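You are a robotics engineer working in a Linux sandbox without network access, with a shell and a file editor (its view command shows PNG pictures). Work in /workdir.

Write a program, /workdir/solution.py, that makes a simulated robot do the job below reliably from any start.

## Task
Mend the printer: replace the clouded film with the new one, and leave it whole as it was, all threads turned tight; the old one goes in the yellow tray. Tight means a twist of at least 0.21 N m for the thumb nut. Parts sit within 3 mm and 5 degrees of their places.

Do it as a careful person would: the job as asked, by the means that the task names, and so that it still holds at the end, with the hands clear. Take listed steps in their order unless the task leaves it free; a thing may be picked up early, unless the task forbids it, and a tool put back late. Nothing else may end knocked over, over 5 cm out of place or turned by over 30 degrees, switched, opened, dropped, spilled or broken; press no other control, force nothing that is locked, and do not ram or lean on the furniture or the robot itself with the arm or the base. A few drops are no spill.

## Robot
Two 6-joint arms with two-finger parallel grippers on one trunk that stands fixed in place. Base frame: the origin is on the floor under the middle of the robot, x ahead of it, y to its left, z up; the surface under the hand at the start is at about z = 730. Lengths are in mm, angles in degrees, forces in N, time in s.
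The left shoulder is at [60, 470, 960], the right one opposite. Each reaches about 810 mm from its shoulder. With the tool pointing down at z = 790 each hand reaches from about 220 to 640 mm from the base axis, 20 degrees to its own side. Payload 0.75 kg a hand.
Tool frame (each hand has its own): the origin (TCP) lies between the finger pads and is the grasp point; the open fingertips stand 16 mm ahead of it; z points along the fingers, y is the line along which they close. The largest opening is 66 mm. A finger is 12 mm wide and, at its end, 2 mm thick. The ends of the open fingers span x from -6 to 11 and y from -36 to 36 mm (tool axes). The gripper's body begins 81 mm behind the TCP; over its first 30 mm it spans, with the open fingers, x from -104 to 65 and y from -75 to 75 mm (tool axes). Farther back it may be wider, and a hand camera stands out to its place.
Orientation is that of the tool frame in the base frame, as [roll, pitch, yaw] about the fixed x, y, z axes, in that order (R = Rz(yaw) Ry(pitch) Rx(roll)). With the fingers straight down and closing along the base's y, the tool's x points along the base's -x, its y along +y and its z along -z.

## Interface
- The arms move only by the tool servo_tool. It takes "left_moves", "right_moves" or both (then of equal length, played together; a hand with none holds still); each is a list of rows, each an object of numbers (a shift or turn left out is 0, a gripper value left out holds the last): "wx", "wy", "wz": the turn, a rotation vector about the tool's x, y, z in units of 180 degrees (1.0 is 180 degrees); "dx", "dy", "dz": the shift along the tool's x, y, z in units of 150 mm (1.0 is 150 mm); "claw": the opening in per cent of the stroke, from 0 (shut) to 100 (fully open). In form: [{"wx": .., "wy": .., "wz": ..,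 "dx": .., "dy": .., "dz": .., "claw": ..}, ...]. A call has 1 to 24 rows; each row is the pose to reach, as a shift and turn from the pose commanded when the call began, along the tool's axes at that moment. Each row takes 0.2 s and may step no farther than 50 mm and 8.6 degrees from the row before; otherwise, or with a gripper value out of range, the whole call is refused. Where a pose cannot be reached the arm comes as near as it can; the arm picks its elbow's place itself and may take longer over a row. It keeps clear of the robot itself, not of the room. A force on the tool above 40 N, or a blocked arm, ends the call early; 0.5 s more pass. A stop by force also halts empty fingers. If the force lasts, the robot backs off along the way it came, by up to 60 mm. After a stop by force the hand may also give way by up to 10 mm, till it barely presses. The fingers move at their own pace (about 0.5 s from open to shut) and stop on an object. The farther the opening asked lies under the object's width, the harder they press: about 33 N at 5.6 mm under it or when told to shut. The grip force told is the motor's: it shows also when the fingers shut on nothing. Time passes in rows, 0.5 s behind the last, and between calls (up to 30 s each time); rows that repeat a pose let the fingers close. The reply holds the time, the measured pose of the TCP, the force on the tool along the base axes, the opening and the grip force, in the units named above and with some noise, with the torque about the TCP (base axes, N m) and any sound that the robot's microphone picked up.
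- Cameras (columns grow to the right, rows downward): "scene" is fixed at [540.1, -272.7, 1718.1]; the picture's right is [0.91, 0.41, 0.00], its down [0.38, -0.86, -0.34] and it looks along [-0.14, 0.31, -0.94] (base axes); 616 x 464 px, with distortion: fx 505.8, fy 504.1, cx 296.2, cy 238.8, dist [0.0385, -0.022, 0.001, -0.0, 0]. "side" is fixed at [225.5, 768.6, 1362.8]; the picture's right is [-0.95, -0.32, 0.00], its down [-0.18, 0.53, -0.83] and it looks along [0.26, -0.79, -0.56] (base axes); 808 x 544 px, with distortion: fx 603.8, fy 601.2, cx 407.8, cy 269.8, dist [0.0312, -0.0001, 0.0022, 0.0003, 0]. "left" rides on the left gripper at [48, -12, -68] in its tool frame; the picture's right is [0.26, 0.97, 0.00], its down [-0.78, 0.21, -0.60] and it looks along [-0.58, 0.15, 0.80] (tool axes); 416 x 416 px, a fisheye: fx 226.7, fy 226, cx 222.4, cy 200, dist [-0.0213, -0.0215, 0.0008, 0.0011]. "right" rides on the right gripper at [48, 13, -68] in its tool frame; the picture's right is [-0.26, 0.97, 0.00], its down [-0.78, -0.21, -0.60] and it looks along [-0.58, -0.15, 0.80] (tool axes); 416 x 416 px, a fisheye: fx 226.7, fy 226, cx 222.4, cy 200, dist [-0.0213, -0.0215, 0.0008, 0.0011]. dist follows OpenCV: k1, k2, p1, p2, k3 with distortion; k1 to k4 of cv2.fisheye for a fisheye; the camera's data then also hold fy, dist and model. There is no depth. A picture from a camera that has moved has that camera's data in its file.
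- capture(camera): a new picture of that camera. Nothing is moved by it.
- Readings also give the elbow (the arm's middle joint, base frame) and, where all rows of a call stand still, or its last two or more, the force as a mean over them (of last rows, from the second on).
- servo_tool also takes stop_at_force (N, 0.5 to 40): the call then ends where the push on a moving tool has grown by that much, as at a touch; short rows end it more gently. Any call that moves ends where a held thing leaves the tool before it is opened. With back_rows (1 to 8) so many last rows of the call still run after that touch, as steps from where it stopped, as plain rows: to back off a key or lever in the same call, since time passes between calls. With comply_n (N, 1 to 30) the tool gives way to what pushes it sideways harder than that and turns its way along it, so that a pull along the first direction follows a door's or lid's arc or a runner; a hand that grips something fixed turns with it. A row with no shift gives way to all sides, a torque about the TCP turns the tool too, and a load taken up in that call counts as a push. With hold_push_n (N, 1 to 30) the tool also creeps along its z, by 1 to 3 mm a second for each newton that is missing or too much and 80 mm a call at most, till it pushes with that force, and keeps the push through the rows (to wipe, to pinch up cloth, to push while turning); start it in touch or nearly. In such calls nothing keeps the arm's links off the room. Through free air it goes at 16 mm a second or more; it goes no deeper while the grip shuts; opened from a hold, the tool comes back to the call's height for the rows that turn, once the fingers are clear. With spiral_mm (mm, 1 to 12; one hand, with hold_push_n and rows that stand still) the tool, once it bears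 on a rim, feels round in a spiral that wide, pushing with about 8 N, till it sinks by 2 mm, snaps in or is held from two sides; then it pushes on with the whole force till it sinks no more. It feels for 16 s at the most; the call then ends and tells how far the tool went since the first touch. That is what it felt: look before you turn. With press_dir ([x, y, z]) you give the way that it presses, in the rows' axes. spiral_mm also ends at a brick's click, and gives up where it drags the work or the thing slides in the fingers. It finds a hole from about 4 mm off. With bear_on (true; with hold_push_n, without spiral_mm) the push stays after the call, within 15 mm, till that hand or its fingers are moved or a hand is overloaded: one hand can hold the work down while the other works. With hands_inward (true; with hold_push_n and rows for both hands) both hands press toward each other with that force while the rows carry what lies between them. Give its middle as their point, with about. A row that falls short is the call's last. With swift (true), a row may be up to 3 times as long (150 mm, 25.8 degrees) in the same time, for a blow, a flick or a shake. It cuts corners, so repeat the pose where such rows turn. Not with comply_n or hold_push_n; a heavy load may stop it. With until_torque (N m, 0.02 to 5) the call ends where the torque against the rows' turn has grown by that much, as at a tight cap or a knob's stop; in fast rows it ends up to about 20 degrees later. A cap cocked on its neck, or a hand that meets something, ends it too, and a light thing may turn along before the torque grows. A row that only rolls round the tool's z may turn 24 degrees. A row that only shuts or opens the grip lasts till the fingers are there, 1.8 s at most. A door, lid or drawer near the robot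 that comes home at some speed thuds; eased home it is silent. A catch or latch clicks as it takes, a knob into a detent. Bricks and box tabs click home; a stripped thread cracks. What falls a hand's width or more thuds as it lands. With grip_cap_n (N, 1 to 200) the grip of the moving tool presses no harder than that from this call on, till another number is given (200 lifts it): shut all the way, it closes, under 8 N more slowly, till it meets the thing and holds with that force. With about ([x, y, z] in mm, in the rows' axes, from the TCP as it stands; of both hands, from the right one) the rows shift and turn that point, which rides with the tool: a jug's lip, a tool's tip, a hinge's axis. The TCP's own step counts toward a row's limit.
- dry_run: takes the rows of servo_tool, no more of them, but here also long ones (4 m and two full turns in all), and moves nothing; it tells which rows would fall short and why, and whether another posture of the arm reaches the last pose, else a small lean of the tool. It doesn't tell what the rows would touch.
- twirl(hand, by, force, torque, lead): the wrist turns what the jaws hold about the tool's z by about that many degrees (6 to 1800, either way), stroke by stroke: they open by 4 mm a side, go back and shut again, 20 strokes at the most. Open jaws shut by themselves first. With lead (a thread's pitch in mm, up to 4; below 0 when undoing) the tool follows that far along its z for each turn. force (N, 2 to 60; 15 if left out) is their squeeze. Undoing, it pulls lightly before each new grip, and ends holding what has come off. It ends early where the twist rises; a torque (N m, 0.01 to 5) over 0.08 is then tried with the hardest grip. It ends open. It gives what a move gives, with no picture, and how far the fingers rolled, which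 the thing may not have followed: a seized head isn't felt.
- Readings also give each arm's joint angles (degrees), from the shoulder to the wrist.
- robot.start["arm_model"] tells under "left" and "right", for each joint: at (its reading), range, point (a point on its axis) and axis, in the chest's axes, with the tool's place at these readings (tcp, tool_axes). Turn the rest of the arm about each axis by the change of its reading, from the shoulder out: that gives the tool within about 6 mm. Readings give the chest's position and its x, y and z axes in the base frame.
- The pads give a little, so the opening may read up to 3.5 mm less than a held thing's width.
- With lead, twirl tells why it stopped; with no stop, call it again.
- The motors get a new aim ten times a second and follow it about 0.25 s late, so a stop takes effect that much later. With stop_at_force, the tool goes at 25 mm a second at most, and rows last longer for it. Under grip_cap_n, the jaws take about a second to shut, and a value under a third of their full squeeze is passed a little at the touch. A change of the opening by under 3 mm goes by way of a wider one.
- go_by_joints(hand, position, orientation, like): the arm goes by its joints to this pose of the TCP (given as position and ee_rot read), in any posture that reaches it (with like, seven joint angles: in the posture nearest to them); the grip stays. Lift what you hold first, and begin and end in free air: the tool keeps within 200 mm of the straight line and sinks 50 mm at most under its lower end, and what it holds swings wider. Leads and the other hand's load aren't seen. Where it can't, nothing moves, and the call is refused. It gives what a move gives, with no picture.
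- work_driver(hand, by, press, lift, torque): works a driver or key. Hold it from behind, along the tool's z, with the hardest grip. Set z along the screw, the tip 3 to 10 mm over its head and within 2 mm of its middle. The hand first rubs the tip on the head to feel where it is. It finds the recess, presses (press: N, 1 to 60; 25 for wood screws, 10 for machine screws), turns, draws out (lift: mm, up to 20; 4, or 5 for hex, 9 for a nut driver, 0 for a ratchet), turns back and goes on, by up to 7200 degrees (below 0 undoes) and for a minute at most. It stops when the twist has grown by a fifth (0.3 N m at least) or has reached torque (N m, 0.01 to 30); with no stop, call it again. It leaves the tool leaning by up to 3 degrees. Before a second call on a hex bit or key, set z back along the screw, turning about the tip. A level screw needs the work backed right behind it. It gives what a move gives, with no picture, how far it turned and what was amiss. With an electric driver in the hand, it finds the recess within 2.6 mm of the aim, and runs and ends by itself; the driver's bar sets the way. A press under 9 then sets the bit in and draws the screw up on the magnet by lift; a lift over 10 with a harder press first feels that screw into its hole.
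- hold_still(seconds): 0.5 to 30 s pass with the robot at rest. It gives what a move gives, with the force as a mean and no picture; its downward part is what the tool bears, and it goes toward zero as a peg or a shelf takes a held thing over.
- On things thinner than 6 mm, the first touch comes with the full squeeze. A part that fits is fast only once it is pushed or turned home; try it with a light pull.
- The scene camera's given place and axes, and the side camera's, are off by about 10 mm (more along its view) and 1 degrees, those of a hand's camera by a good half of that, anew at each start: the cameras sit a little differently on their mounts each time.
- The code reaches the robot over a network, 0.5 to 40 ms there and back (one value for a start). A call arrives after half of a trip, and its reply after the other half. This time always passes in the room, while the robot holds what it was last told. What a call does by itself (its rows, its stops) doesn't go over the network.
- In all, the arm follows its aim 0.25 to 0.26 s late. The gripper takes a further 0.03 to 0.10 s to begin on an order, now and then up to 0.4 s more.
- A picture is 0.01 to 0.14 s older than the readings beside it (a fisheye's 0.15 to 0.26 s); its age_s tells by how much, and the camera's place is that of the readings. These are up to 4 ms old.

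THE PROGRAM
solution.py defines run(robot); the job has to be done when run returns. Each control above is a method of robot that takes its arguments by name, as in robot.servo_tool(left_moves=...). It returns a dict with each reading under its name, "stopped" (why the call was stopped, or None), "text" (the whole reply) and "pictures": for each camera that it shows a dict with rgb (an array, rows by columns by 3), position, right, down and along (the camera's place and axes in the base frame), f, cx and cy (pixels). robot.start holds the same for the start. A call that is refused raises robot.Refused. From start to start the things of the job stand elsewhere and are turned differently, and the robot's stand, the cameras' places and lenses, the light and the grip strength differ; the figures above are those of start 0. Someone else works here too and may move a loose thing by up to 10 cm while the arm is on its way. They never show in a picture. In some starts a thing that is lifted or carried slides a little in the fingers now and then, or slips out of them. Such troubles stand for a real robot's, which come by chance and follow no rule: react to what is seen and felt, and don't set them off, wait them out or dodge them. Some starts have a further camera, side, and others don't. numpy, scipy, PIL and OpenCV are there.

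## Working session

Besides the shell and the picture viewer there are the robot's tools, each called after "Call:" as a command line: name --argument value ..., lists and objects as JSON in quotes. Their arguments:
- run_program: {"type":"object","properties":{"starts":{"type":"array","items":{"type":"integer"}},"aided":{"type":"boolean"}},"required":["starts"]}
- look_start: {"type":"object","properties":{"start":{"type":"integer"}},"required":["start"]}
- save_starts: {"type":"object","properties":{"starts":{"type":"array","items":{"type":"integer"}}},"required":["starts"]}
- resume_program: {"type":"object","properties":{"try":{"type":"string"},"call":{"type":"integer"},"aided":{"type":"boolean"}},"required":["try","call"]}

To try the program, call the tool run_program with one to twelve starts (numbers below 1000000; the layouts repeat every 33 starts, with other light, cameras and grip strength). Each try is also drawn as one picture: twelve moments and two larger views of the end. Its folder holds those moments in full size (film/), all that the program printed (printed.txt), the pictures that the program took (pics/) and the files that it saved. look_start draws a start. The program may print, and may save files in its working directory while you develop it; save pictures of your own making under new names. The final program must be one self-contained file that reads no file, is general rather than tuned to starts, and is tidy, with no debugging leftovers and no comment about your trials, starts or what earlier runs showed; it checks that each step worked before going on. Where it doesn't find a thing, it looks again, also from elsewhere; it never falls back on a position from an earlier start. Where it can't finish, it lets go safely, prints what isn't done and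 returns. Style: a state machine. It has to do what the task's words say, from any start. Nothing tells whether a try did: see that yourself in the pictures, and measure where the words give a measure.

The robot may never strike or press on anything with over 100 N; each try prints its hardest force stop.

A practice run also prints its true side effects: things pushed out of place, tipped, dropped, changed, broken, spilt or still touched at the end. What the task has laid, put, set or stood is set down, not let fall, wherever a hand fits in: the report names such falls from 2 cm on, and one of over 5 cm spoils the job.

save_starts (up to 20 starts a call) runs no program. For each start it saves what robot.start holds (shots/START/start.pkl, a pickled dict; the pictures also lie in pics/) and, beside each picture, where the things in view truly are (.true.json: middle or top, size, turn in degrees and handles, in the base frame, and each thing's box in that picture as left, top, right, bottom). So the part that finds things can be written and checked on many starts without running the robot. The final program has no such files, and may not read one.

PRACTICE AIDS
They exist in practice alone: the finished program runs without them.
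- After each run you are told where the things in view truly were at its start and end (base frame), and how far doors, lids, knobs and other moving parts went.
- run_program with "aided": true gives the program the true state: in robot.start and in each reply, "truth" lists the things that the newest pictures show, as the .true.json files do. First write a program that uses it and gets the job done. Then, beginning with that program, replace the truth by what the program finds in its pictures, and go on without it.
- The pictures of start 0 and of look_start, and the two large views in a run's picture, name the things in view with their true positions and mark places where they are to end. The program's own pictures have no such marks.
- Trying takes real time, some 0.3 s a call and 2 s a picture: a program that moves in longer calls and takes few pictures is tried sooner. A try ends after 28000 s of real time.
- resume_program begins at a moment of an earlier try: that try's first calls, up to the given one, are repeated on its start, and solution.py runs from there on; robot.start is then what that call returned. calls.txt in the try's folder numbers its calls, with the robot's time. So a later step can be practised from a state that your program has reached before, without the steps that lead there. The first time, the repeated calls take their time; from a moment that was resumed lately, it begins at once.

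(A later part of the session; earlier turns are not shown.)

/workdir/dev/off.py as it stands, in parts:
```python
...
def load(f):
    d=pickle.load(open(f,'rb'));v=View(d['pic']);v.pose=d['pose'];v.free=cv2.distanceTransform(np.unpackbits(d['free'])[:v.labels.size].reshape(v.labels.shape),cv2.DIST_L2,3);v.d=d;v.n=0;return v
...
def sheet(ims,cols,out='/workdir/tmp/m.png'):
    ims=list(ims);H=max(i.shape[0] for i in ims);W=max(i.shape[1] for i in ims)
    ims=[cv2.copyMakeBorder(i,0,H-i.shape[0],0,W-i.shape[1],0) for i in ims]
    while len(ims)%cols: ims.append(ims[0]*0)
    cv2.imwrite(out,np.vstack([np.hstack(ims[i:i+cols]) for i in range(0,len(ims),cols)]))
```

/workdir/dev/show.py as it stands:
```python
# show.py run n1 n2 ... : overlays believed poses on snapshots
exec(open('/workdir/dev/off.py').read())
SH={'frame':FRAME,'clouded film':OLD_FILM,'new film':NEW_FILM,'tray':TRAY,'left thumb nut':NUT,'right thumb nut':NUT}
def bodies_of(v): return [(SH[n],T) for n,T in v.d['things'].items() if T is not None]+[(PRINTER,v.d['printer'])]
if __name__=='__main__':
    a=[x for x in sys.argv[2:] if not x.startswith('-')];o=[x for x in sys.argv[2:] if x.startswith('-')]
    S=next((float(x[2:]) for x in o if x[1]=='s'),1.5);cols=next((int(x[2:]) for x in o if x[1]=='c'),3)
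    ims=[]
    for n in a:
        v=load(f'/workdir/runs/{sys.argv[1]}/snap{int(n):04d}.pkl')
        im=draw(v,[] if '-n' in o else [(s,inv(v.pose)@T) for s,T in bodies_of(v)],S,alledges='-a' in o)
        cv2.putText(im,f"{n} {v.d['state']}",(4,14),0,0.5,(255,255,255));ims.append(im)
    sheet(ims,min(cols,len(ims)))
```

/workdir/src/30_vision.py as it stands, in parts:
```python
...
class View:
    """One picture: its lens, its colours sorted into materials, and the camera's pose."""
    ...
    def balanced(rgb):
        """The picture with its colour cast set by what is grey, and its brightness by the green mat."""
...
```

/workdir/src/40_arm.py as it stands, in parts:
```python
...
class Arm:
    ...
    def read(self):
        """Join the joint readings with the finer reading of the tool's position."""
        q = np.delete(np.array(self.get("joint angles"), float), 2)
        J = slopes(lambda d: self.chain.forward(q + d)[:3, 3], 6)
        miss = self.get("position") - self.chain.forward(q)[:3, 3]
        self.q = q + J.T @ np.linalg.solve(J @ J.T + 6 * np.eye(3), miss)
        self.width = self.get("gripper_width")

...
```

```bash
cd /workdir && sed -n 1,330p src/70_job.py
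```

```text
# ---------------------------------------------------------------------------
# The job
# ---------------------------------------------------------------------------

THREAD, PITCH, PILOT = 6 * 360, 1.0, 3.0
# The torque reading that counts as tight, grip by grip; it keeps a margin over 0.21 N m for the wrist's friction.
TIGHT_READINGS = (0.46, 0.46, 0.46, 0.43, 0.4, 0.37, 0.34)
LEAN_FRICTION = 0.003
NUT_OPENING = 41
MOST_STROKES, MOST_TROUBLES = 30, 8


class Job:
    """A state machine: each state is a method that returns the next state, and any trouble leads to recover."""

    def __init__(self, robot):
        self.link = Link(robot)
        self.world = World(self.link)
        self.planner = Planner(self.world)
        self.resting, self.calibrated = set(), set()
        self.arm = self.thing = self.goal = self.plan = None
        self.troubles = Counter()

    def run(self, state=None):
        state = state or self.decide
        while state:
            checkpoint(self, state)  #DBG
            if state.__name__ in globals().get('STOP_AT', ()) and self.troubles: return  #DBG
            try:
                state = state()
            except Trouble as trouble:
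                trace('TROUBLE', trouble)  #DBG
                print(f"{state.__name__}: {trouble}")
                self.troubles[self.thing] += 1
                if sum(self.troubles.values()) > globals().get('STOP_AFTER', 99): return checkpoint(self, self.recover)  #DBG
                state = self.recover if self.troubles[self.thing] <= MOST_TROUBLES else self.give_up

    # Moves that several states share

    @staticmethod
    def rest_pose(arm, yaw=0):
        return shift(400, arm.side * 500, 1080) @ turn_z(arm.side * yaw) @ turn_y(-55) @ DOWN

    def rest(self, *arms):
        for arm in arms:
            if arm not in self.resting:
                arm.drive(self.planner.route(arm, self.rest_pose(arm), arm.width))
                arm.fix_command()
                self.resting.add(arm)

    def travel(self, arm, T, opening=None):
        self.rest(*[other for other in self.link.arms if other is not arm])
        self.resting.discard(arm)
        self.arm = arm
        arm.drive(self.planner.route(arm, T, opening or arm.width), rest=2, width=opening)

    def close_on(self, arm, width):
        arm.set_opening(0)
        trace('  grip', arm.width, arm.get('grip_force'))  #DBG
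        if not arm.grips(width):
            raise Trouble(f"the fingers shut to {arm.width} mm, not on the {self.thing.name}")

    def let_go(self, arm):
        arm.relax()
        arm.set_opening(min(arm.width + 12, FULL_OPEN))

    def look_at_load(self, arm, at_printer=False):
        if not self.world.measure_held(self.world.look(arm, at_printer), self.thing):
            raise Trouble(f"the {self.thing.name} does not show in the hand")

    # Choosing what comes next

    def open_steps(self):
        """What is left to do, in order: (thing, where it goes), with None for the table."""
        world = self.world
        stack = [world.new_film, world.frame, *world.nuts[::-1]]
        steps = [(part, world.printer) for part in stack if not part.seated]
        steps += [(part, world.printer) for part in stack if part.seated and not part.fast]
        if not world.in_tray(world.old_film):
            steps.insert(0, (world.old_film, world.tray))
        lowest = min([part.seat[2, 3] for part in stack if not part.mounted] + [FRAME_TOP])
        return [(part, None) for part in stack[::-1] if part.mounted and part.seat[2, 3] > lowest] + steps

    def decide(self):
        world = self.world
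        if any(arm.mount is None for arm in self.link.arms):
            return self.calibrate_cameras
        if world.printer is None:
            return self.find_printer
        if len(self.calibrated) < 2:
            return self.calibrate_arm
        world.survey()
        steps = self.open_steps()
        if not steps:
            return self.inspect
        (self.thing, self.goal), self.plan = steps[0], None
        if any(thing.lost for thing in world.things):
            return self.find
        if self.thing.shape is not NUT or not self.thing.mounted:
            return self.pick
        if self.goal is None:
            return self.unscrew
        return self.tighten if self.thing.seated else self.screw_on

    # Getting to know the scene

    def calibrate_cameras(self):
        """Find each hand camera's place on its hand from the outline of the fingers."""
        for arm in self.link.arms:
            best = 0.0
            for yaw in (0, -25, 25):
                arm.drive(arm.through([arm.q, arm.joints_for(self.rest_pose(arm, yaw))], 55, 16))
                arm.fix_command()
                shots = []
                for width in (FULL_OPEN, 48):
                    arm.set_opening(width, rest=1)
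                    shots.append((self.link.capture(arm.name, False), arm.width))
                mount, quality = fit_mount(shots, inv(arm.pose) @ shots[-1][0].pose)
                trace('  mount', arm.name, quality, mount[:3, 3])  #DBG
                if quality >= best:
                    arm.mount, best = mount, quality
                if best > 0.85:
                    break
            self.resting.add(arm)
        return self.decide

    def find_printer(self):
        """Look from above, and failing that from each hand in turn."""
        if self.world.find_printer(self.link.capture("scene")):
            return self.decide
        for arm in self.link.arms:
            home = arm.q
            high = shift(300, arm.side * 130, 1060) @ turn_z(arm.side * -30) @ DOWN
            arm.drive(arm.through([home, arm.joints_for(high)], 55, 16), rest=2, width=FULL_OPEN)
            view = self.link.capture(arm.name)
            arm.drive(arm.through([arm.q, home], 55, 16))
            if self.world.find_printer(view):
                return self.decide
        raise Trouble("the printer is not in sight")

    def calibrate_arm(self):
        """Learn the offsets of one arm's joints from three views of the printer."""
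        arm = next(arm for arm in self.link.arms[::-1] if arm not in self.calibrated)
        for index, place in enumerate(((150, 190, 0, 30), (110, 110, -20, 10), (110, 120, 30, -30))):
            self.travel(arm, self.planner.lookout(arm, self.world.printer.pose[:3, 3], *place), FULL_OPEN)
            self.world.look(arm, True, index == 0)
        self.rest(arm)
        self.calibrated.add(arm)
        return self.decide

    def find(self):
        """Look for a lost thing from above, then from the hands: where it was seen last, and all over the mat."""
        world = self.world
        thing = self.thing = next(thing for thing in world.things if thing.lost)
        self.rest(*self.link.arms)
        guesses = [thing.pose] if world.search(world.overview(), thing) else []
        thing.lost = True
        points = [] if thing.local is None else [thing.pose[:3, 3]] * 2
        points += list(apply(world.printer.pose, [(0, 0, 0), (-140, 0, -DECK), (-30, -240, -DECK), (-30, 240, -DECK)]))
        for index, point in enumerate(points):
            arm = self.link.arm_near(point)
            self.travel(arm, self.planner.lookout(arm, point, 30, 170, 0, 60 * (index % 2)), FULL_OPEN)
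            if world.search(world.look(arm), thing, guesses, tumbled=True):
                return self.decide
        raise Trouble(f"the {thing.name} is not in sight")

    # Moving one part

    def pick(self):
        """Come down on the part, looking twice whether it is still there, and lift it."""
        world, thing = self.world, self.thing
        self.plan = arm, grip, _, _ = self.planner.plan(thing, self.goal)
        mounted, planned = thing.mounted, thing.pose
        self.travel(arm, shift(z=HOVER) @ planned @ grip.tool, grip.width + 14)
        for height in (18, 0):
            view = world.look(arm, mounted)
            if not (mounted or world.locate(view, thing)):
                raise Trouble(f"the {thing.name} is not where it was")
            change = untwist(inv(planned) @ thing.pose)
            if norm(change[:3]) > 15 or norm(change[3:]) > (16 if thing.shape is NUT else 8):
                raise Trouble(f"the {thing.name} has moved")
            arm.move(shift(z=height) @ thing.pose @ grip.tool, pace=10, rest=1)
        arm.settle(thing.pose @ grip.tool, side=0.8)
        self.close_on(arm, grip.width)
        thing.put(thing.pose, arm)
        if not mounted:
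            arm.rise(35, free=False, rest=1)
        elif not arm.slide(STUD_TOP + 12 - thing.seat[2, 3], step=10):
            raise Trouble(f"the {thing.name} sticks on the studs")
        self.look_at_load(arm)
        return self.mount if self.plan.parent is world.printer else self.set_down

    def set_down(self):
        """Lower the part onto the table or into the tray until it bears, let go, and see where it lies."""
        world, thing = self.world, self.thing
        arm, _, parent, target = self.plan

        def tool(height):
            return shift(z=height) @ (target if parent is None else parent.pose @ target) @ inv(thing.local)

        self.travel(arm, tool(45 if parent else 35))
        view = world.look(arm)
        seen = world.measure_held(view, thing)
        if parent:
            planned = parent.pose
            if not world.locate(view, parent) or norm(untwist(inv(planned) @ parent.pose)) > 25:
                raise Trouble("the tray has moved")
            arm.settle(tool(40), side=2, height=6)
        if seen:
            arm.move(tool(14), pace=10, free=False)
        if arm.slide(tool(-20)[2, 3] - arm.pose[2, 3], step=5):
            raise Trouble(f"nothing bears the {thing.name}")
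        if seen and arm.pose[2, 3] > tool(9)[2, 3]:
            raise Trouble(f"something lies under the {thing.name}")
        self.let_go(arm)
        thing.put(thing.pose)
        arm.rise(HOVER, rest=1)
        if not world.locate(world.look(arm), thing):
            raise Trouble(f"the {thing.name} is not where it was set down")
        if parent and not world.in_tray(thing):
            raise Trouble(f"the {thing.name} is not all in the tray")
        return self.decide

    def over_studs(self, height):
        """The tool's pose that holds the part level, with its holes at a height over the studs' tips."""
        return self.world.printer.pose @ levelled(self.plan.target, STUD_TOP + height) @ inv(self.thing.local)

    def hole_offsets(self):
        """Look where each of the held part's holes is, from the tip of its stud."""
        self.look_at_load(self.arm)
        holes = [(0, 0, 0)] if self.thing.shape is NUT else [(0, -STUD_Y, 0), (0, STUD_Y, 0)]
        offsets = apply(inv(self.world.printer.pose) @ self.thing.pose, holes) - apply(levelled(self.plan.target, STUD_TOP), holes)
        trace('  offsets', offsets.ravel(), 'lean', lean_of(self.thing.pose)[:2])  #DBG
        return offsets

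    def mount(self):
        """Bring the part's holes close over the studs by sight."""
        arm, thing = self.plan.arm, self.thing
        self.travel(arm, self.over_studs(24))
        self.look_at_load(arm, True)
        for height in (7, 4, 4):
            arm.settle(self.over_studs(height), side=0.5, height=2, point=thing.local[:3, 3])
            offsets = self.hole_offsets()
            if norm(offsets[:, :2]).max() < 0.8 and offsets[:, 2].max() < 7:
                break
        return self.lower_on_studs

    def lower_on_studs(self):
        """Lower the part by feel. Where it catches, stir it; where that fails, back off and aim again."""
        world, arm, thing = self.world, self.arm, self.thing
        is_nut = thing.shape is NUT
        bottom = -PILOT if is_nut else thing.seat[2, 3] - STUD_TOP
        for attempt in range(7):
            arm.slide(self.over_studs(bottom - 3)[2, 3] - arm.pose[2, 3], step=5)
            depth = self.hole_offsets()[:, 2].max()
            if depth < bottom + (1.5 if is_nut else 3):
                break
            trace('  caught', attempt)  #DBG
            if attempt % 2:
                arm.move(self.over_studs(depth + 5), free=False)
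                arm.settle(self.over_studs(depth + 3), height=2, point=thing.local[:3, 3])
            elif is_nut and (attempt > 2 or tilt_of(arm.pose @ DOWN) > 15):
                arm.feel_for_hole()
            else:
                arm.stir(self.over_studs(depth), *((5, 0) if is_nut else (4, 1)))
        else:
            raise Trouble(f"the {thing.name} does not go down on the studs")
        if is_nut:
            thing.put(thing.pose, world.printer)
            thing.undone, thing.fast = THREAD, False
            return self.screw_on
        self.let_go(arm)
        thing.put(world.printer.pose @ thing.seat)
        arm.rise(HOVER, rest=1)
        if not (world.locate(world.look(arm), thing) and thing.mounted):
            raise Trouble(f"the {thing.name} is not down in its place")
        return self.decide

    # Turning a nut

    def nut_tool(self, strokes, yaw, firm=False):
        """The tool's pose around the nut on its stud."""
        return self.world.printer.pose @ shift(*self.thing.local[:3, 3]) @ nut_grip(yaw, strokes.lean, firm).tool

    def tool_yaw(self, strokes):
        yaw = yaw_of(inv(self.world.printer.pose) @ strokes.arm.pose @ DOWN)
        middle = (strokes.low + strokes.high) / 2
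        return middle + wrap(yaw - middle)

    def look_at_nut(self, arm):
        """See how the nut is turned, and check the count of its turns against its height."""
        nut = self.thing
        nut.local = shift(*nut.seat[:2, 3], nut.local[2, 3]) @ turn_z(yaw_of(nut.local))
        if not self.world.measure(self.world.look(arm, True), nut, (2, 2, 2, 0.5, 0.5, 20), (shift(), turn_z(15))):
            nut.lost = True
            raise Trouble(f"the {nut.name} does not show on its stud")
        gap = nut.local[2, 3] - FRAME_TOP
        nut.undone = np.clip(nut.undone, 360 * (gap - 2) / PITCH, 360 * (gap + 2) / PITCH)

    def swing(self, strokes, angle, pace, rise=0.0, press=0.0, firm=False, **options):
        """Turn the hand about the stud."""
        arm, yaw = strokes.arm, self.tool_yaw(strokes)
        shares = eased(abs(angle) / pace) if strokes.lean else np.linspace(0, 1, int(abs(angle) / pace) + 2)[1:]
        path = [arm.joints_for(shift(z=rise * f - press) @ self.nut_tool(strokes, yaw + angle * f, firm)) for f in shares]
        arm.drive(arm.q + np.array(path) - arm.joints_for(self.nut_tool(strokes, yaw, firm)), **options)

    def grip_flats(self, strokes, near, firm=False):
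        """Bring the open fingers to a pair of the nut's flats close to a yaw, and shut on them."""
        def flats(yaw):
            return yaw + (yaw_of(self.thing.local) - yaw) % 30 - 15

        arm = strokes.arm
        yaw = flats(np.clip(near, strokes.low + 15, strokes.high - 15))
        if norm((arm.pose - self.nut_tool(strokes, self.tool_yaw(strokes)))[:3, 3]) < 8:
            self.swing(strokes, yaw - self.tool_yaw(strokes), 14 if strokes.lean else 23, width=NUT_OPENING, rest=2)
        else:
            self.travel(arm, shift(z=25) @ self.nut_tool(strokes, yaw), NUT_OPENING)
            self.look_at_nut(arm)
            arm.move(self.nut_tool(strokes, yaw), pace=10, rest=1)
        self.look_at_nut(arm)
        arm.settle(self.nut_tool(strokes, np.clip(flats(yaw), strokes.low, strokes.high), firm), side=1.0, roll=5)
        self.close_on(arm, NUT_WIDTH)

    def turn_nut(self, strokes, angle, press=0.0, firm=False):
        nut, rise = self.thing, PITCH * angle / 360
        nut.local, nut.undone, nut.fast = nut.local @ shift(z=rise) @ turn_z(angle), nut.undone + angle, False
        self.swing(strokes, angle, 10 if strokes.lean or firm else 23, rise, press, firm, free=False)
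        trace('   turned %.0f to %.0f' % (angle, nut.undone), 'z %.1f' % nut.local[2, 3], strokes.arm.get('contact_force'), strokes.arm.get('torque'), strokes.arm.width, (inv(self.nut_tool(strokes, self.tool_yaw(strokes), firm)) @ strokes.arm.pose)[:3, 3], round(self.tool_yaw(strokes), 1))  #DBG

    def leave_nut(self, arm):
```

```bash
cd /workdir && sed -n '331,$p' src/70_job.py; cat src/90_dbg.py
```

```text
        self.let_go(arm)
        arm.rise(25, rest=1)
        self.look_at_nut(arm)

    def unscrew(self):
        """Turn the nut up stroke by stroke, and lift it off once it is past the thread's end."""
        nut, strokes = self.thing, self.planner.strokes(self.thing)
        arm = strokes.arm
        for _ in range(MOST_STROKES):
            self.grip_flats(strokes, strokes.low)
            self.turn_nut(strokes, np.clip(THREAD + 120 - nut.undone, 30, strokes.high - self.tool_yaw(strokes)))
            if nut.undone > THREAD + 60:
                break
        else:
            raise Trouble(f"the {nut.name} does not come up its thread")
        nut.put(nut.pose, arm)
        if not arm.slide(12, step=4):
            nut.undone = THREAD - 200
            raise Trouble(f"the {nut.name} does not come off")
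        arm.rise(10, rest=1)
        self.look_at_load(arm)
        self.plan = self.planner.plan(nut, None)
        return self.set_down

    def screw_on(self):
        """Run the nut down its thread to its seat. Tightening waits until both nuts are there."""
        nut, strokes = self.thing, self.planner.strokes(self.thing)
        nut.undone = min(nut.undone, THREAD)
        for stroke in range(MOST_STROKES):
            if all(each.seated for each in self.world.nuts):
                return self.tighten
            if nut.seated:
                self.leave_nut(strokes.arm)
                return self.decide
            if stroke or not strokes.arm.grips(NUT_WIDTH):
                self.grip_flats(strokes, strokes.high)
            angle = min(self.tool_yaw(strokes) - strokes.low, nut.undone - 10)
            if nut.undone > THREAD - 300:
                self.start_thread(strokes, -angle)
            else:
                self.turn_nut(strokes, -angle)
        raise Trouble(f"the {nut.name} does not go down its thread")

    def start_thread(self, strokes, angle):
        """Press the nut down while turning it, and see that it is still on its stud before the fingers open."""
        nut, arm = self.thing, strokes.arm
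        in_hand = inv(arm.pose) @ nut.pose
        self.turn_nut(strokes, angle, press=4.0)
        nut.put(arm.pose @ in_hand, arm)
        self.look_at_load(arm)
        trace('  started', (inv(self.world.printer.pose @ nut.seat) @ nut.pose)[:3, 3])  #DBG
        if not self.world.on_studs(nut):
            raise Trouble(f"the {nut.name} has come off its stud")
        nut.put(nut.pose, self.world.printer)

    def tighten(self):
        """Turn on in small steps until the torque is high; grip anew when the fingers begin to slip."""
        nut, strokes = self.thing, self.planner.strokes(self.thing)
        arm = strokes.arm
        for tight in TIGHT_READINGS:
            self.grip_flats(strokes, (strokes.low + strokes.high) / 2 + 55, firm=True)
            torques, width, end = [0.0], arm.width, max(self.tool_yaw(strokes) - 80, strokes.low + 6)
            while self.tool_yaw(strokes) > end and abs(arm.width - width) < 0.6:
                self.turn_nut(strokes, -6, firm=True)
                torques.append(arm.get("torque")[2] - LEAN_FRICTION * strokes.lean)
                if np.mean(torques[-2:]) > tight:
                    trace('  tight at', nut.undone, tight, np.array(torques))  #DBG
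                    nut.undone, nut.fast = 0.0, True
                    self.leave_nut(arm)
                    return self.decide
            trace('  not tight at', nut.undone, tight, np.array(torques))  #DBG
        raise Trouble(f"the {nut.name} does not get tight")

    # Ending, and going on after trouble

    def inspect(self):
        """Look the printer over and take the hands away."""
        world = self.world
        arm = self.link.arm_near(world.printer.pose[:3, 3])
        parts = [world.frame, *world.nuts]
        for yaw in (45, -20):
            self.travel(arm, self.planner.lookout(arm, world.printer.pose[:3, 3], 40, 140, 0, yaw), FULL_OPEN)
            view = world.look(arm, True)
            parts = [part for part in parts if not (world.locate(view, part) and part.mounted)]
            if not parts:
                break
        else:
            raise Trouble(f"the {parts[0].name} does not show in its place")
        self.rest(*self.link.arms)
        world.survey()
        if self.open_steps():
            raise Trouble("a part has left its place")
        print("The new film is in, both thumb nuts are tight, and the clouded film lies in the tray.")

    def recover(self):
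        """Stop pressing. Carry on with a part that is still held clear of the studs; else let go and back off."""
        arm, world = self.arm, self.world
        if arm is None or arm in self.resting:
            return self.decide
        self.planner.failed += [self.plan] if self.plan else []
        arm.relax()
        load = world.held_by(arm)
        if load and arm.width > 3 and arm.get("grip_force") > 8:
            if not world.on_studs(load):
                arm.rise(20, free=False)
                arm.fix_command()
                seen = world.measure_held(world.look(arm), load)
                world.survey()
                onward = seen and self.troubles[load] % 3 and not world.tray.lost
                self.plan = self.planner.plan(load, self.goal if onward else None)
                return self.mount if self.plan.parent is world.printer else self.set_down
            arm.slide(-STUD_TOP, step=5)
        self.let_go(arm)
        if load:
            load.put(load.pose)
            load.lost = True
        arm.rise(30, free=False)
        arm.fix_command()
        return self.decide

    def give_up(self):
        """Lower what is held until it bears, let go, take the hands away and tell what is not done."""
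        arm, world = self.arm, self.world
        steps = self.open_steps() if world.printer else []
        if arm and arm not in self.resting:
            with suppress(Trouble):
                if world.held_by(arm) and arm.width > 3:
                    arm.slide(world.table - arm.pose[2, 3], step=8)
            with suppress(Trouble):
                self.let_go(arm)
                arm.rise(30, free=False)
                self.rest(arm)
        print("The printer is not mended.")
        for thing, goal in steps:
            what = "taken off" if goal is None else "put in the tray" if goal is world.tray else "fitted"
            print(f"Not done: the {thing.name} is not {what}.")


def run(robot):
    if dev_run(robot): return  #DBG
    Job(robot).run()
def snap(world, view):  #DBG
    if LOG.get('f'): pickle.dump(dict(pic=view.picture, cam=view.camera, pose=view.pose, free=np.packbits(view.free > 0), state=LOG.get('state'), printer=world.printer.pose, things={t.name: t.pose for t in world.things}, arms={a.name: (a.q, a.error, a.mount, a.width) for a in world.link.arms}, truth=LOG.get('truth')), open(f'snap{view.n:04d}.pkl', 'wb'))  #DBG
def versus(world, thing, T):  #DBG
    name = {'frame': 'vat frame', 'tray': 'yellow tray'}.get(thing.name, 'thumb nut' if 'nut' in thing.name else thing.name)  #DBG
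    c = apply(T, (thing.shape.low + thing.shape.high) / 2)  #DBG
    ts = [t for t in LOG.get('truth') or [] if t['name'] == name and 'centre' in t]  #DBG
    if not ts: return ''  #DBG
    t = min(ts, key=lambda t: norm(c - t['centre']))  #DBG
    return 'err %s %.0f tilt %s' % (np.round(c - t['centre'], 1), (yaw_of(T) - 90 - t['yaw'] + thing.period / 2) % thing.period - thing.period / 2, t['tilt'])  #DBG
CLASSES = 'Job Link Arm Chain World Printer Thing Planner Grip Shape Plan Strokes'.split()  #DBG
SHARED = 'NUT FRAME OLD_FILM NEW_FILM TRAY NUT_GRIPS FRAME_GRIPS FILM_GRIPS'.split()  #DBG
def dev_drop(arm, path):  #DBG
    job = LOG.get('job'); load = job and job.world.held_by(arm)  #DBG
    if not load or LOG.get('dropping') or not globals().get('DROPS'): return  #DBG
    rng = LOG.setdefault('rng', np.random.default_rng(int(abs(arm.link.robot.start['pictures']['scene']['f']) * 1000)))  #DBG
    key = load.name + (' on' if job.goal is job.world.printer else ' off')  #DBG
    if key not in DROPS: return  #DBG
    d = LOG.setdefault('drops', {}).setdefault(key, dict(left=rng.uniform(25, 50) if rng.random() < 0.5 else rng.uniform(50, 260)))  #DBG
    if d['left'] < 0: return  #DBG
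    last = arm.pose  #DBG
    for i, q in enumerate(path):  #DBG
        T = arm.pose_at(q); d['left'] -= norm((T - last)[:3, 3]); last = T  #DBG
        if d['left'] < 0:  #DBG
            LOG['dropping'] = True; arm.drive(path[:i + 1], free=False); trace('DROP', key, (inv(job.world.printer.pose) @ load.pose)[:3, 3])  #DBG
            arm.set_opening(arm.width + 5, rest=1); arm.set_opening(0); LOG['dropping'] = False  #DBG
            raise Trouble('test drop')  #DBG
def checkpoint(job, state):  #DBG
    LOG['job'] = job  #DBG
    LOG['state'] = state.__name__ + (' ' + job.thing.name if job.thing else '')  #DBG
    trace('STATE', LOG['state'], 'cpu %.0f' % time.process_time())  #DBG
    if not LOG.get('f'): return  #DBG
    class P(pickle.Pickler):  #DBG
        def persistent_id(self, o):  #DBG
            if o is job.link.robot: return 'robot'  #DBG
            if o is job.link.reading: return 'reading'  #DBG
            return next((n for n in CLASSES + SHARED if globals()[n] is o), None)  #DBG
    with open('job%04d.pkl' % LOG['calls'], 'wb') as f: P(f).dump((job, state.__name__, LOG['calls']))  #DBG
    pickle.dump(LOG.get('moves'), open('moves.pkl', 'wb'))  #DBG
def load_job(path, robot):  #DBG
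    reading = dict(robot.start)  #DBG
    class U(pickle.Unpickler):  #DBG
        def persistent_load(self, n): return robot if n == 'robot' else reading if n == 'reading' else globals()[n]  #DBG
    j = U(open(path, 'rb')).load()  #DBG
    for t in j[0].world.things: t.__dict__ = {**Thing('', t.shape, 1).__dict__, **t.__dict__}  #DBG
    return j  #DBG
def dev_run(robot):  #DBG
    LOG['f'] = open('log.txt', 'w')  #DBG
    if not globals().get('RESUME'): return False  #DBG
    job, state, LOG['calls'] = min((load_job('/workdir/runs/' + p, robot) for p in RESUME.split()), key=lambda j: sum(norm(a.q - np.delete(a.get('joint angles'), 2)) for a in j[0].link.arms))  #DBG
    job.planner.__dict__.setdefault('failed', []); job.troubles.clear()  #DBG
    job.run(getattr(job, state))  #DBG
    return True  #DBG
```

```bash
cd /workdir && cat tmp/t7.py; cat dev/off.py dev/sub.py dev/at.py; ls runs | tail -30; ls shots | wc -l; du -sh runs
```

```text
exec(open('/workdir/dev/show.py').read().split("if __name__")[0])
ims=[]
fs=[f for f in sorted(glob.glob('/workdir/runs/024_start201/snap*.pkl'))]
for f in fs[:60]:
    d=pickle.load(open(f,'rb'))
    if d['cam']!='right': continue
    rgb=d['pic']['rgb'];b=View.balanced(rgb);g=b.sum((0,1))/(rgb+.5).sum((0,1))
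    print(f[-8:-4],g/g[1],end='; ')
    if len(ims)<3 or f[-8:-4]=='0162': ims.append(np.vstack([rgb,np.clip(b,0,255).astype(np.uint8)])[...,::-1])
sheet(ims,4)
import glob
for f in sorted(glob.glob('/workdir/src/*.py')): exec(compile(open(f).read(),f,'exec'))
def load(f):
    d=pickle.load(open(f,'rb'));v=View(d['pic']);v.pose=d['pose'];v.free=cv2.distanceTransform(np.unpackbits(d['free'])[:v.labels.size].reshape(v.labels.shape),cv2.DIST_L2,3);v.d=d;v.n=0;return v
def draw(v,bodies,S=3,crop=None,alledges=False):
    im=cv2.resize((255*(np.clip(v.image,0,255)/255)**0.75).astype(np.uint8)[...,::-1],None,fx=S,fy=S,interpolation=cv2.INTER_CUBIC)
    cs,_=cv2.findContours(cv2.resize((v.free>0).astype(np.uint8),None,fx=S,fy=S,interpolation=0),cv2.RETR_LIST,cv2.CHAIN_APPROX_NONE);cv2.drawContours(im,cs,-1,(120,60,120),1)
    for sh,T in bodies:
        if alledges:
            p=(apply(T,sh.edges)[:,:1]*np.linspace(0,1,40)[:,None]+apply(T,sh.edges)[:,1:]*np.linspace(1,0,40)[:,None]).reshape(-1,3)
            d=cast(bodies,p/norm(p)[:,None])[0];px=v.project(p[d>norm(p)-0.5])
        else: px=visible_edges(v,sh,T,bodies)[1]
        for x,y in px: cv2.circle(im,(int((x+.5)*S),int((y+.5)*S)),1,(0,255,255),-1)
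    if crop: x,y,r=[int(c*S) for c in crop];im=cv2.copyMakeBorder(im,r,r,r,r,0)[y:y+2*r,x:x+2*r]
    return im
def sheet(ims,cols,out='/workdir/tmp/m.png'):
    ims=list(ims);H=max(i.shape[0] for i in ims);W=max(i.shape[1] for i in ims)
    ims=[cv2.copyMakeBorder(i,0,H-i.shape[0],0,W-i.shape[1],0) for i in ims]
    while len(ims)%cols: ims.append(ims[0]*0)
    cv2.imwrite(out,np.vstack([np.hstack(ims[i:i+cols]) for i in range(0,len(ims),cols)]))
def sub(f,a,b):
    f='/workdir/'+f; s=open(f).read(); assert s.count(a)==1,(f,a,s.count(a)); open(f,'w').write(s.replace(a,b))
exec(open('/workdir/dev/off.py').read())
exec(open('/workdir/dev/stiff.py').read().split('if __name')[0])
class R: pass
def job_at(run,n):
    r=R();r.start=dict(pickle.load(open(f'/workdir/shots/{int(run.split("start")[1])%33}/start.pkl','rb')))
    for k,c,a,rep,cmd in recs(run):
        if k<=n and 'time' in rep: r.start.update(rep)
    return load_job(f'/workdir/runs/{run}/job{n:04d}.pkl',r)[0]
022_start145
022_start146
022_start147
022_start149
023_start184
023_start185
023_start186
023_start187
023_start188
023_start189
023_start190
023_start191
023_start193
023_start194
023_start195
023_start197
024_start198
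024_start199
024_start200
024_start201
024_start202
024_start203
025_start204
025_start205
025_start206
025_start207
025_start208
025_start209
025_start210
025_start211
33
6.3G	runs
```

Call:
save_starts --starts '[500,501,502,503,504,505,506,507,508,509,510,511,512,513,514,515,516,517,518,519]'

```text
shots/500: start.pkl, pics/000_scene.true.json, pics/000_right.true.json, pics/000_left.true.json, pics/000_side.true.json
shots/501: start.pkl, pics/000_scene.true.json, pics/000_right.true.json, pics/000_left.true.json, pics/000_side.true.json
shots/502: start.pkl, pics/000_scene.true.json, pics/000_right.true.json, pics/000_left.true.json, pics/000_side.true.json
shots/503: start.pkl, pics/000_scene.true.json, pics/000_right.true.json, pics/000_left.true.json, pics/000_side.true.json
shots/504: start.pkl, pics/000_scene.true.json, pics/000_right.true.json, pics/000_left.true.json, pics/000_side.true.json
shots/505: start.pkl, pics/000_scene.true.json, pics/000_right.true.json, pics/000_left.true.json, pics/000_side.true.json
shots/506: start.pkl, pics/000_scene.true.json, pics/000_right.true.json, pics/000_left.true.json, pics/000_side.true.json
shots/507: start.pkl, pics/000_scene.true.json, pics/000_right.true.json, pics/000_left.true.json, pics/000_side.true.json
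shots/508: start.pkl, pics/000_scene.true.json, pics/000_right.true.json, pics/000_left.true.json, pics/000_side.true.json
shots/509: start.pkl, pics/000_scene.true.json, pics/000_right.true.json, pics/000_left.true.json, pics/000_side.true.json
shots/510: start.pkl, pics/000_scene.true.json, pics/000_right.true.json, pics/000_left.true.json, pics/000_side.true.json
shots/511: start.pkl, pics/000_scene.true.json, pics/000_right.true.json, pics/000_left.true.json, pics/000_side.true.json
shots/512: start.pkl, pics/000_scene.true.json, pics/000_right.true.json, pics/000_left.true.json, pics/000_side.true.json
shots/513: start.pkl, pics/000_scene.true.json, pics/000_right.true.json, pics/000_left.true.json, pics/000_side.true.json
shots/514: start.pkl, pics/000_scene.true.json, pics/000_right.true.json, pics/000_left.true.json, pics/000_side.true.json
shots/515: start.pkl, pics/000_scene.true.json, pics/000_right.true.json, pics/000_left.true.json, pics/000_side.true.json
shots/516: start.pkl, pics/000_scene.true.json, pics/000_right.true.json, pics/000_left.true.json, pics/000_side.true.json
shots/517: start.pkl, pics/000_scene.true.json, pics/000_right.true.json, pics/000_left.true.json, pics/000_side.true.json
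shots/518: start.pkl, pics/000_scene.true.json, pics/000_right.true.json, pics/000_left.true.json, pics/000_side.true.json
shots/519: start.pkl, pics/000_scene.true.json, pics/000_right.true.json, pics/000_left.true.json, pics/000_side.true.json
```

Call:
save_starts --starts '[520,521,522,523,524,525,526,527,528,529,530,531,532,533,534,535,536,537,538,539]'

```text
shots/520: start.pkl, pics/000_scene.true.json, pics/000_right.true.json, pics/000_left.true.json, pics/000_side.true.json
shots/521: start.pkl, pics/000_scene.true.json, pics/000_right.true.json, pics/000_left.true.json, pics/000_side.true.json
shots/522: start.pkl, pics/000_scene.true.json, pics/000_right.true.json, pics/000_left.true.json, pics/000_side.true.json
shots/523: start.pkl, pics/000_scene.true.json, pics/000_right.true.json, pics/000_left.true.json, pics/000_side.true.json
shots/524: start.pkl, pics/000_scene.true.json, pics/000_right.true.json, pics/000_left.true.json, pics/000_side.true.json
shots/525: start.pkl, pics/000_scene.true.json, pics/000_right.true.json, pics/000_left.true.json, pics/000_side.true.json
shots/526: start.pkl, pics/000_scene.true.json, pics/000_right.true.json, pics/000_left.true.json, pics/000_side.true.json
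shots/527: start.pkl, pics/000_scene.true.json, pics/000_right.true.json, pics/000_left.true.json, pics/000_side.true.json
shots/528: start.pkl, pics/000_scene.true.json, pics/000_right.true.json, pics/000_left.true.json, pics/000_side.true.json
shots/529: start.pkl, pics/000_scene.true.json, pics/000_right.true.json, pics/000_left.true.json, pics/000_side.true.json
shots/530: start.pkl, pics/000_scene.true.json, pics/000_right.true.json, pics/000_left.true.json, pics/000_side.true.json
shots/531: start.pkl, pics/000_scene.true.json, pics/000_right.true.json, pics/000_left.true.json, pics/000_side.true.json
shots/532: start.pkl, pics/000_scene.true.json, pics/000_right.true.json, pics/000_left.true.json, pics/000_side.true.json
shots/533: start.pkl, pics/000_scene.true.json, pics/000_right.true.json, pics/000_left.true.json, pics/000_side.true.json
shots/534: start.pkl, pics/000_scene.true.json, pics/000_right.true.json, pics/000_left.true.json, pics/000_side.true.json
shots/535: start.pkl, pics/000_scene.true.json, pics/000_right.true.json, pics/000_left.true.json, pics/000_side.true.json
shots/536: start.pkl, pics/000_scene.true.json, pics/000_right.true.json, pics/000_left.true.json, pics/000_side.true.json
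shots/537: start.pkl, pics/000_scene.true.json, pics/000_right.true.json, pics/000_left.true.json, pics/000_side.true.json
shots/538: start.pkl, pics/000_scene.true.json, pics/000_right.true.json, pics/000_left.true.json, pics/000_side.true.json
shots/539: start.pkl, pics/000_scene.true.json, pics/000_right.true.json, pics/000_left.true.json, pics/000_side.true.json
```

Call:
save_starts --starts '[540,541,542,543,544,545,546,547,548,549,550,551,552,553,554,555,556,557,558,201]'

```text
shots/540: start.pkl, pics/000_scene.true.json, pics/000_right.true.json, pics/000_left.true.json, pics/000_side.true.json
shots/541: start.pkl, pics/000_scene.true.json, pics/000_right.true.json, pics/000_left.true.json, pics/000_side.true.json
shots/542: start.pkl, pics/000_scene.true.json, pics/000_right.true.json, pics/000_left.true.json, pics/000_side.true.json
shots/543: start.pkl, pics/000_scene.true.json, pics/000_right.true.json, pics/000_left.true.json, pics/000_side.true.json
shots/544: start.pkl, pics/000_scene.true.json, pics/000_right.true.json, pics/000_left.true.json, pics/000_side.true.json
shots/545: start.pkl, pics/000_scene.true.json, pics/000_right.true.json, pics/000_left.true.json, pics/000_side.true.json
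shots/546: start.pkl, pics/000_scene.true.json, pics/000_right.true.json, pics/000_left.true.json, pics/000_side.true.json
shots/547: start.pkl, pics/000_scene.true.json, pics/000_right.true.json, pics/000_left.true.json, pics/000_side.true.json
shots/548: start.pkl, pics/000_scene.true.json, pics/000_right.true.json, pics/000_left.true.json, pics/000_side.true.json
shots/549: start.pkl, pics/000_scene.true.json, pics/000_right.true.json, pics/000_left.true.json, pics/000_side.true.json
shots/550: start.pkl, pics/000_scene.true.json, pics/000_right.true.json, pics/000_left.true.json, pics/000_side.true.json
shots/551: start.pkl, pics/000_scene.true.json, pics/000_right.true.json, pics/000_left.true.json, pics/000_side.true.json
shots/552: start.pkl, pics/000_scene.true.json, pics/000_right.true.json, pics/000_left.true.json, pics/000_side.true.json
shots/553: start.pkl, pics/000_scene.true.json, pics/000_right.true.json, pics/000_left.true.json, pics/000_side.true.json
shots/554: start.pkl, pics/000_scene.true.json, pics/000_right.true.json, pics/000_left.true.json, pics/000_side.true.json
shots/555: start.pkl, pics/000_scene.true.json, pics/000_right.true.json, pics/000_left.true.json, pics/000_side.true.json
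shots/556: start.pkl, pics/000_scene.true.json, pics/000_right.true.json, pics/000_left.true.json, pics/000_side.true.json
shots/557: start.pkl, pics/000_scene.true.json, pics/000_right.true.json, pics/000_left.true.json, pics/000_side.true.json
shots/558: start.pkl, pics/000_scene.true.json, pics/000_right.true.json, pics/000_left.true.json, pics/000_side.true.json
shots/201: start.pkl, pics/000_scene.true.json, pics/000_right.true.json, pics/000_left.true.json, pics/000_side.true.json
```

```bash
cd /workdir && export OMP_NUM_THREADS=1 OPENBLAS_NUM_THREADS=1 && cat > tmp/wb1.py <<'E'
exec(open('/workdir/dev/off.py').read())
import os
S=sorted(int(s) for s in os.listdir('/workdir/shots'))
D={s:pickle.load(open(f'/workdir/shots/{s}/start.pkl','rb'))['pictures'] for s in S}
rows=[]
for s in S:
    for c in ('scene','left','right'):
        rgb=np.float32(D[s][c]['rgb'])+.5
        v=rgb.max(2);m=(v>60)&(v<240)
        r=np.median(rgb[m]/rgb[m][:,1:2],0)
        rows.append((np.log(r[0]/r[2]),s,c,r,np.percentile(rgb[...,1],[50,90]),(v>=250).mean()))
rows.sort(key=lambda r:r[0])
for r in rows[:6]+rows[-8:]: print(r)
print()
rows2=sorted(rows,key=lambda r:r[4][1])
for r in rows2[:5]: print(r)
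rows3=sorted(rows,key=lambda r:r[5])
for r in rows3[-5:]: print(r)
ims=[]
for r in rows[:3]+rows[-5:]+rows2[:2]+rows3[-2:]:
    rgb=D[r[1]][r[2]]['rgb'];b=np.clip(View.balanced(rgb),0,255).astype(np.uint8)
    im=np.vstack([cv2.resize(a,(300,260)) for a in (rgb,b)])[...,::-1].copy()
    cv2.putText(im,f'{r[1]} {r[2]}',(5,15),0,0.5,(0,255,255),1);ims.append(im)
sheet(ims,6)
E
python3 tmp/wb1.py
```

```text
(np.float32(-0.09755808), 31, 'scene', array([0.93, 1.  , 1.03], dtype=float32), array([ 91.5, 202.5]), np.float64(0.008337298477384684))
(np.float32(-0.09526229), 555, 'scene', array([0.91, 1.  , 1.01], dtype=float32), array([107.5, 174.5]), np.float64(1.0495969547693685e-05))
(np.float32(-0.08735981), 537, 'scene', array([0.92, 1.  , 1.01], dtype=float32), array([ 97.5, 173.5]), np.float64(0.0))
(np.float32(-0.0847668), 544, 'left', array([0.9 , 1.  , 0.98], dtype=float32), array([124.5, 219.5]), np.float64(1.733542899408284e-05))
(np.float32(-0.08475844), 22, 'right', array([0.91, 1.  , 0.99], dtype=float32), array([ 99.5, 172.5]), np.float64(0.0))
(np.float32(-0.057103097), 537, 'right', array([0.94, 1.  , 0.99], dtype=float32), array([ 82.5, 161.5]), np.float64(0.0))
(np.float32(0.20082721), 28, 'right', array([1.08, 1.  , 0.88], dtype=float32), array([102.5, 168.5]), np.float64(0.0))
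(np.float32(0.20252767), 519, 'scene', array([1.11, 1.  , 0.9 ], dtype=float32), array([103.5, 161.5]), np.float64(0.0))
(np.float32(0.2059776), 509, 'scene', array([1.09, 1.  , 0.89], dtype=float32), array([ 95.5, 171.5]), np.float64(0.0))
(np.float32(0.20873456), 532, 'right', array([1.07, 1.  , 0.86], dtype=float32), array([ 91.5, 194.5]), np.float64(0.0))
(np.float32(0.20895551), 13, 'right', array([1.08, 1.  , 0.88], dtype=float32), array([104.5, 165.5]), np.float64(0.0))
(np.float32(0.21624975), 515, 'right', array([1.09, 1.  , 0.88], dtype=float32), array([ 90.5, 178.5]), np.float64(0.0))
(np.float32(0.23581912), 526, 'right', array([1.04, 1.  , 0.82], dtype=float32), array([112.5, 227.5]), np.float64(0.038010817307692304))
(np.float32(0.7038009), 201, 'right', array([1.49, 1.  , 0.73], dtype=float32), array([ 68.5, 160.5]), np.float64(0.009014423076923076))

(np.float32(0.113762006), 23, 'right', array([1.01, 1.  , 0.91], dtype=float32), array([ 72.5, 140.5]), np.float64(0.0))
(np.float32(0.029390829), 26, 'right', array([0.99, 1.  , 0.96], dtype=float32), array([ 67.5, 143.5]), np.float64(0.0))
(np.float32(0.060018014), 516, 'left', array([0.99, 1.  , 0.94], dtype=float32), array([ 75.5, 146.5]), np.float64(0.0))
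(np.float32(-0.012026999), 552, 'left', array([0.95, 1.  , 0.96], dtype=float32), array([ 94.5, 147.5]), np.float64(0.0))
(np.float32(0.06295784), 545, 'scene', array([1.  , 1.  , 0.94], dtype=float32), array([ 82.5, 147.5]), np.float64(0.0))
(np.float32(0.090403885), 7, 'left', array([0.96, 1.  , 0.88], dtype=float32), array([142.5, 251.5]), np.float64(0.12900448409763313))
(np.float32(0.024040619), 31, 'left', array([0.98, 1.  , 0.96], dtype=float32), array([122.5, 254.5]), np.float64(0.1528927052514793))
(np.float32(0.16292685), 532, 'left', array([1.02, 1.  , 0.86], dtype=float32), array([122.5, 251.5]), np.float64(0.17860114644970415))
(np.float32(0.15606223), 15, 'left', array([1.01, 1.  , 0.86], dtype=float32), array([126.5, 255.5]), np.float64(0.20256448779585798))
(np.float32(0.08816437), 547, 'left', array([1.  , 1.  , 0.91], dtype=float32), array([147.5, 254.5]), np.float64(0.22274870562130178))
```

View /workdir/tmp/m.png

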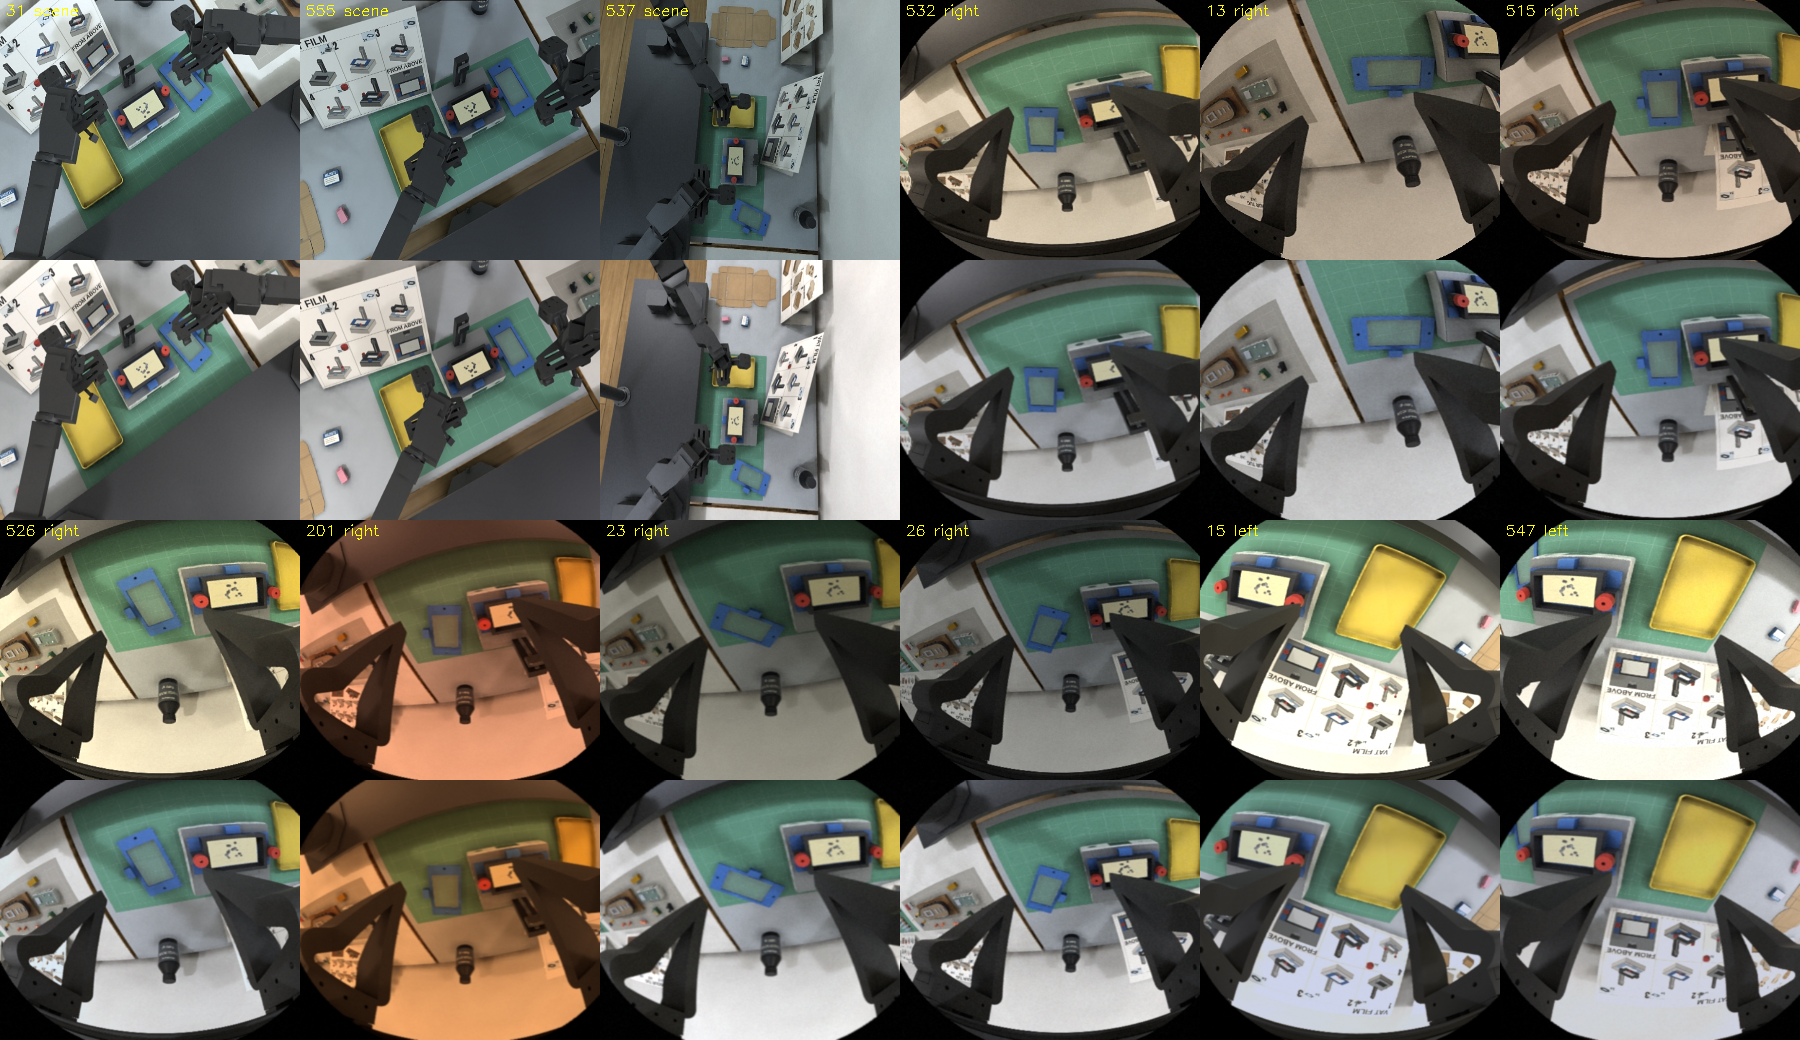

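```bash
cd /workdir && export OMP_NUM_THREADS=1 OPENBLAS_NUM_THREADS=1 && cat > tmp/wb2.py <<'E'
exec(open('/workdir/dev/off.py').read())
def cast_of(rgb,cast,limits):
    image=cv2.GaussianBlur(np.asarray(rgb,np.float32),(0,0),0.7)+0.5
    for most in limits:
        im=image/np.float32(cast)
        _,s,v=cv2.split(cv2.cvtColor(im,cv2.COLOR_RGB2HSV))
        grey=im[(s<most)&(v>30)&(image.max(2)<240)]
        if len(grey)>500: cast=cast*np.median(grey/grey[:,1:2],axis=0)
    return cast
st=pickle.load(open('/workdir/shots/201/start.pkl','rb'))['pictures']
c0={k:cast_of(p['rgb'],np.ones(3),(1,0.3,0.12)) for k,p in st.items()}
print(c0)
ims=[]
for f in sorted(glob.glob('/workdir/runs/024_start201/snap*.pkl')):
    d=pickle.load(open(f,'rb'))
    if d['cam']!='right': continue
    c=cast_of(d['pic']['rgb'],c0['right'],(0.3,0.12))
    print(f[-8:-4],c,end='; ')
    ims.append(np.clip(d['pic']['rgb']/c,0,255).astype(np.uint8)[...,::-1])
sheet(ims[::max(1,len(ims)//8)][:8],4)
E
python3 tmp/wb2.py
```

```text
{'scene': array([1.04, 1.  , 0.94]), 'right': array([1.5 , 1.  , 0.74]), 'left': array([1.  , 1.  , 0.92]), 'side': array([1.01, 1.  , 0.93])}
0015 [1.49 1.   0.74]; 0017 [1.49 1.   0.74]; 0019 [1.5  1.   0.72]; 0079 [1.51 1.   0.73]; 0081 [1.51 1.   0.73]; 0086 [1.52 1.   0.71]; 0092 [1.51 1.   0.73]; 0096 [1.52 1.   0.7 ]; 0100 [1.52 1.   0.73]; 0104 [1.51 1.   0.73]; 0110 [1.52 1.   0.73]; 0120 [1.53 1.   0.73]; 0122 [1.52 1.   0.69]; 0132 [1.52 1.   0.71]; 0135 [1.55 1.   0.71]; 0137 [1.56 1.   0.71]; 0150 [1.57 1.   0.71]; 0162 [1.49 1.   0.74]; 0209 [1.49 1.   0.74]; 0211 [1.49 1.   0.74]; 0213 [1.5  1.   0.74]; 0215 [1.51 1.   0.73]; 0217 [1.49 1.   0.74]; 0229 [1.5  1.   0.74]; 0231 [1.49 1.   0.74]; 0233 [1.5  1.   0.74]; 0235 [1.49 1.   0.74]; 0237 [1.49 1.   0.74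]; 0249 [1.5  1.   0.74]; 0251 [1.49 1.   0.74]; 0253 [1.49 1.   0.74]; 0255 [1.5  1.   0.74]; 0257 [1.49 1.   0.74]; 0269 [1.5  1.   0.74]; 0271 [1.49 1.   0.74]; 0273 [1.49 1.   0.74]; 0275 [1.49 1.   0.74]; 0277 [1.49 1.   0.74]; 0289 [1.49 1.   0.74]; 0291 [1.49 1.   0.74]; 0293 [1.49 1.   0.74]; 0295 [1.49 1.   0.74]; 0297 [1.49 1.   0.74]; 0309 [1.5  1.   0.74]; 0311 [1.49 1.   0.74]; 0313 [1.5  1.   0.74]; 0315 [1.5  1.   0.74]; 0317 [1.49 1.   0.74]; 0329 [1.5  1.   0.74]; 0331 [1.49 1.   0.74]; 0333 [1.5  1.   0.74]; 0335 [1.49 1.   0.74]; 0337 [1.49 1.   0.74]; 
```

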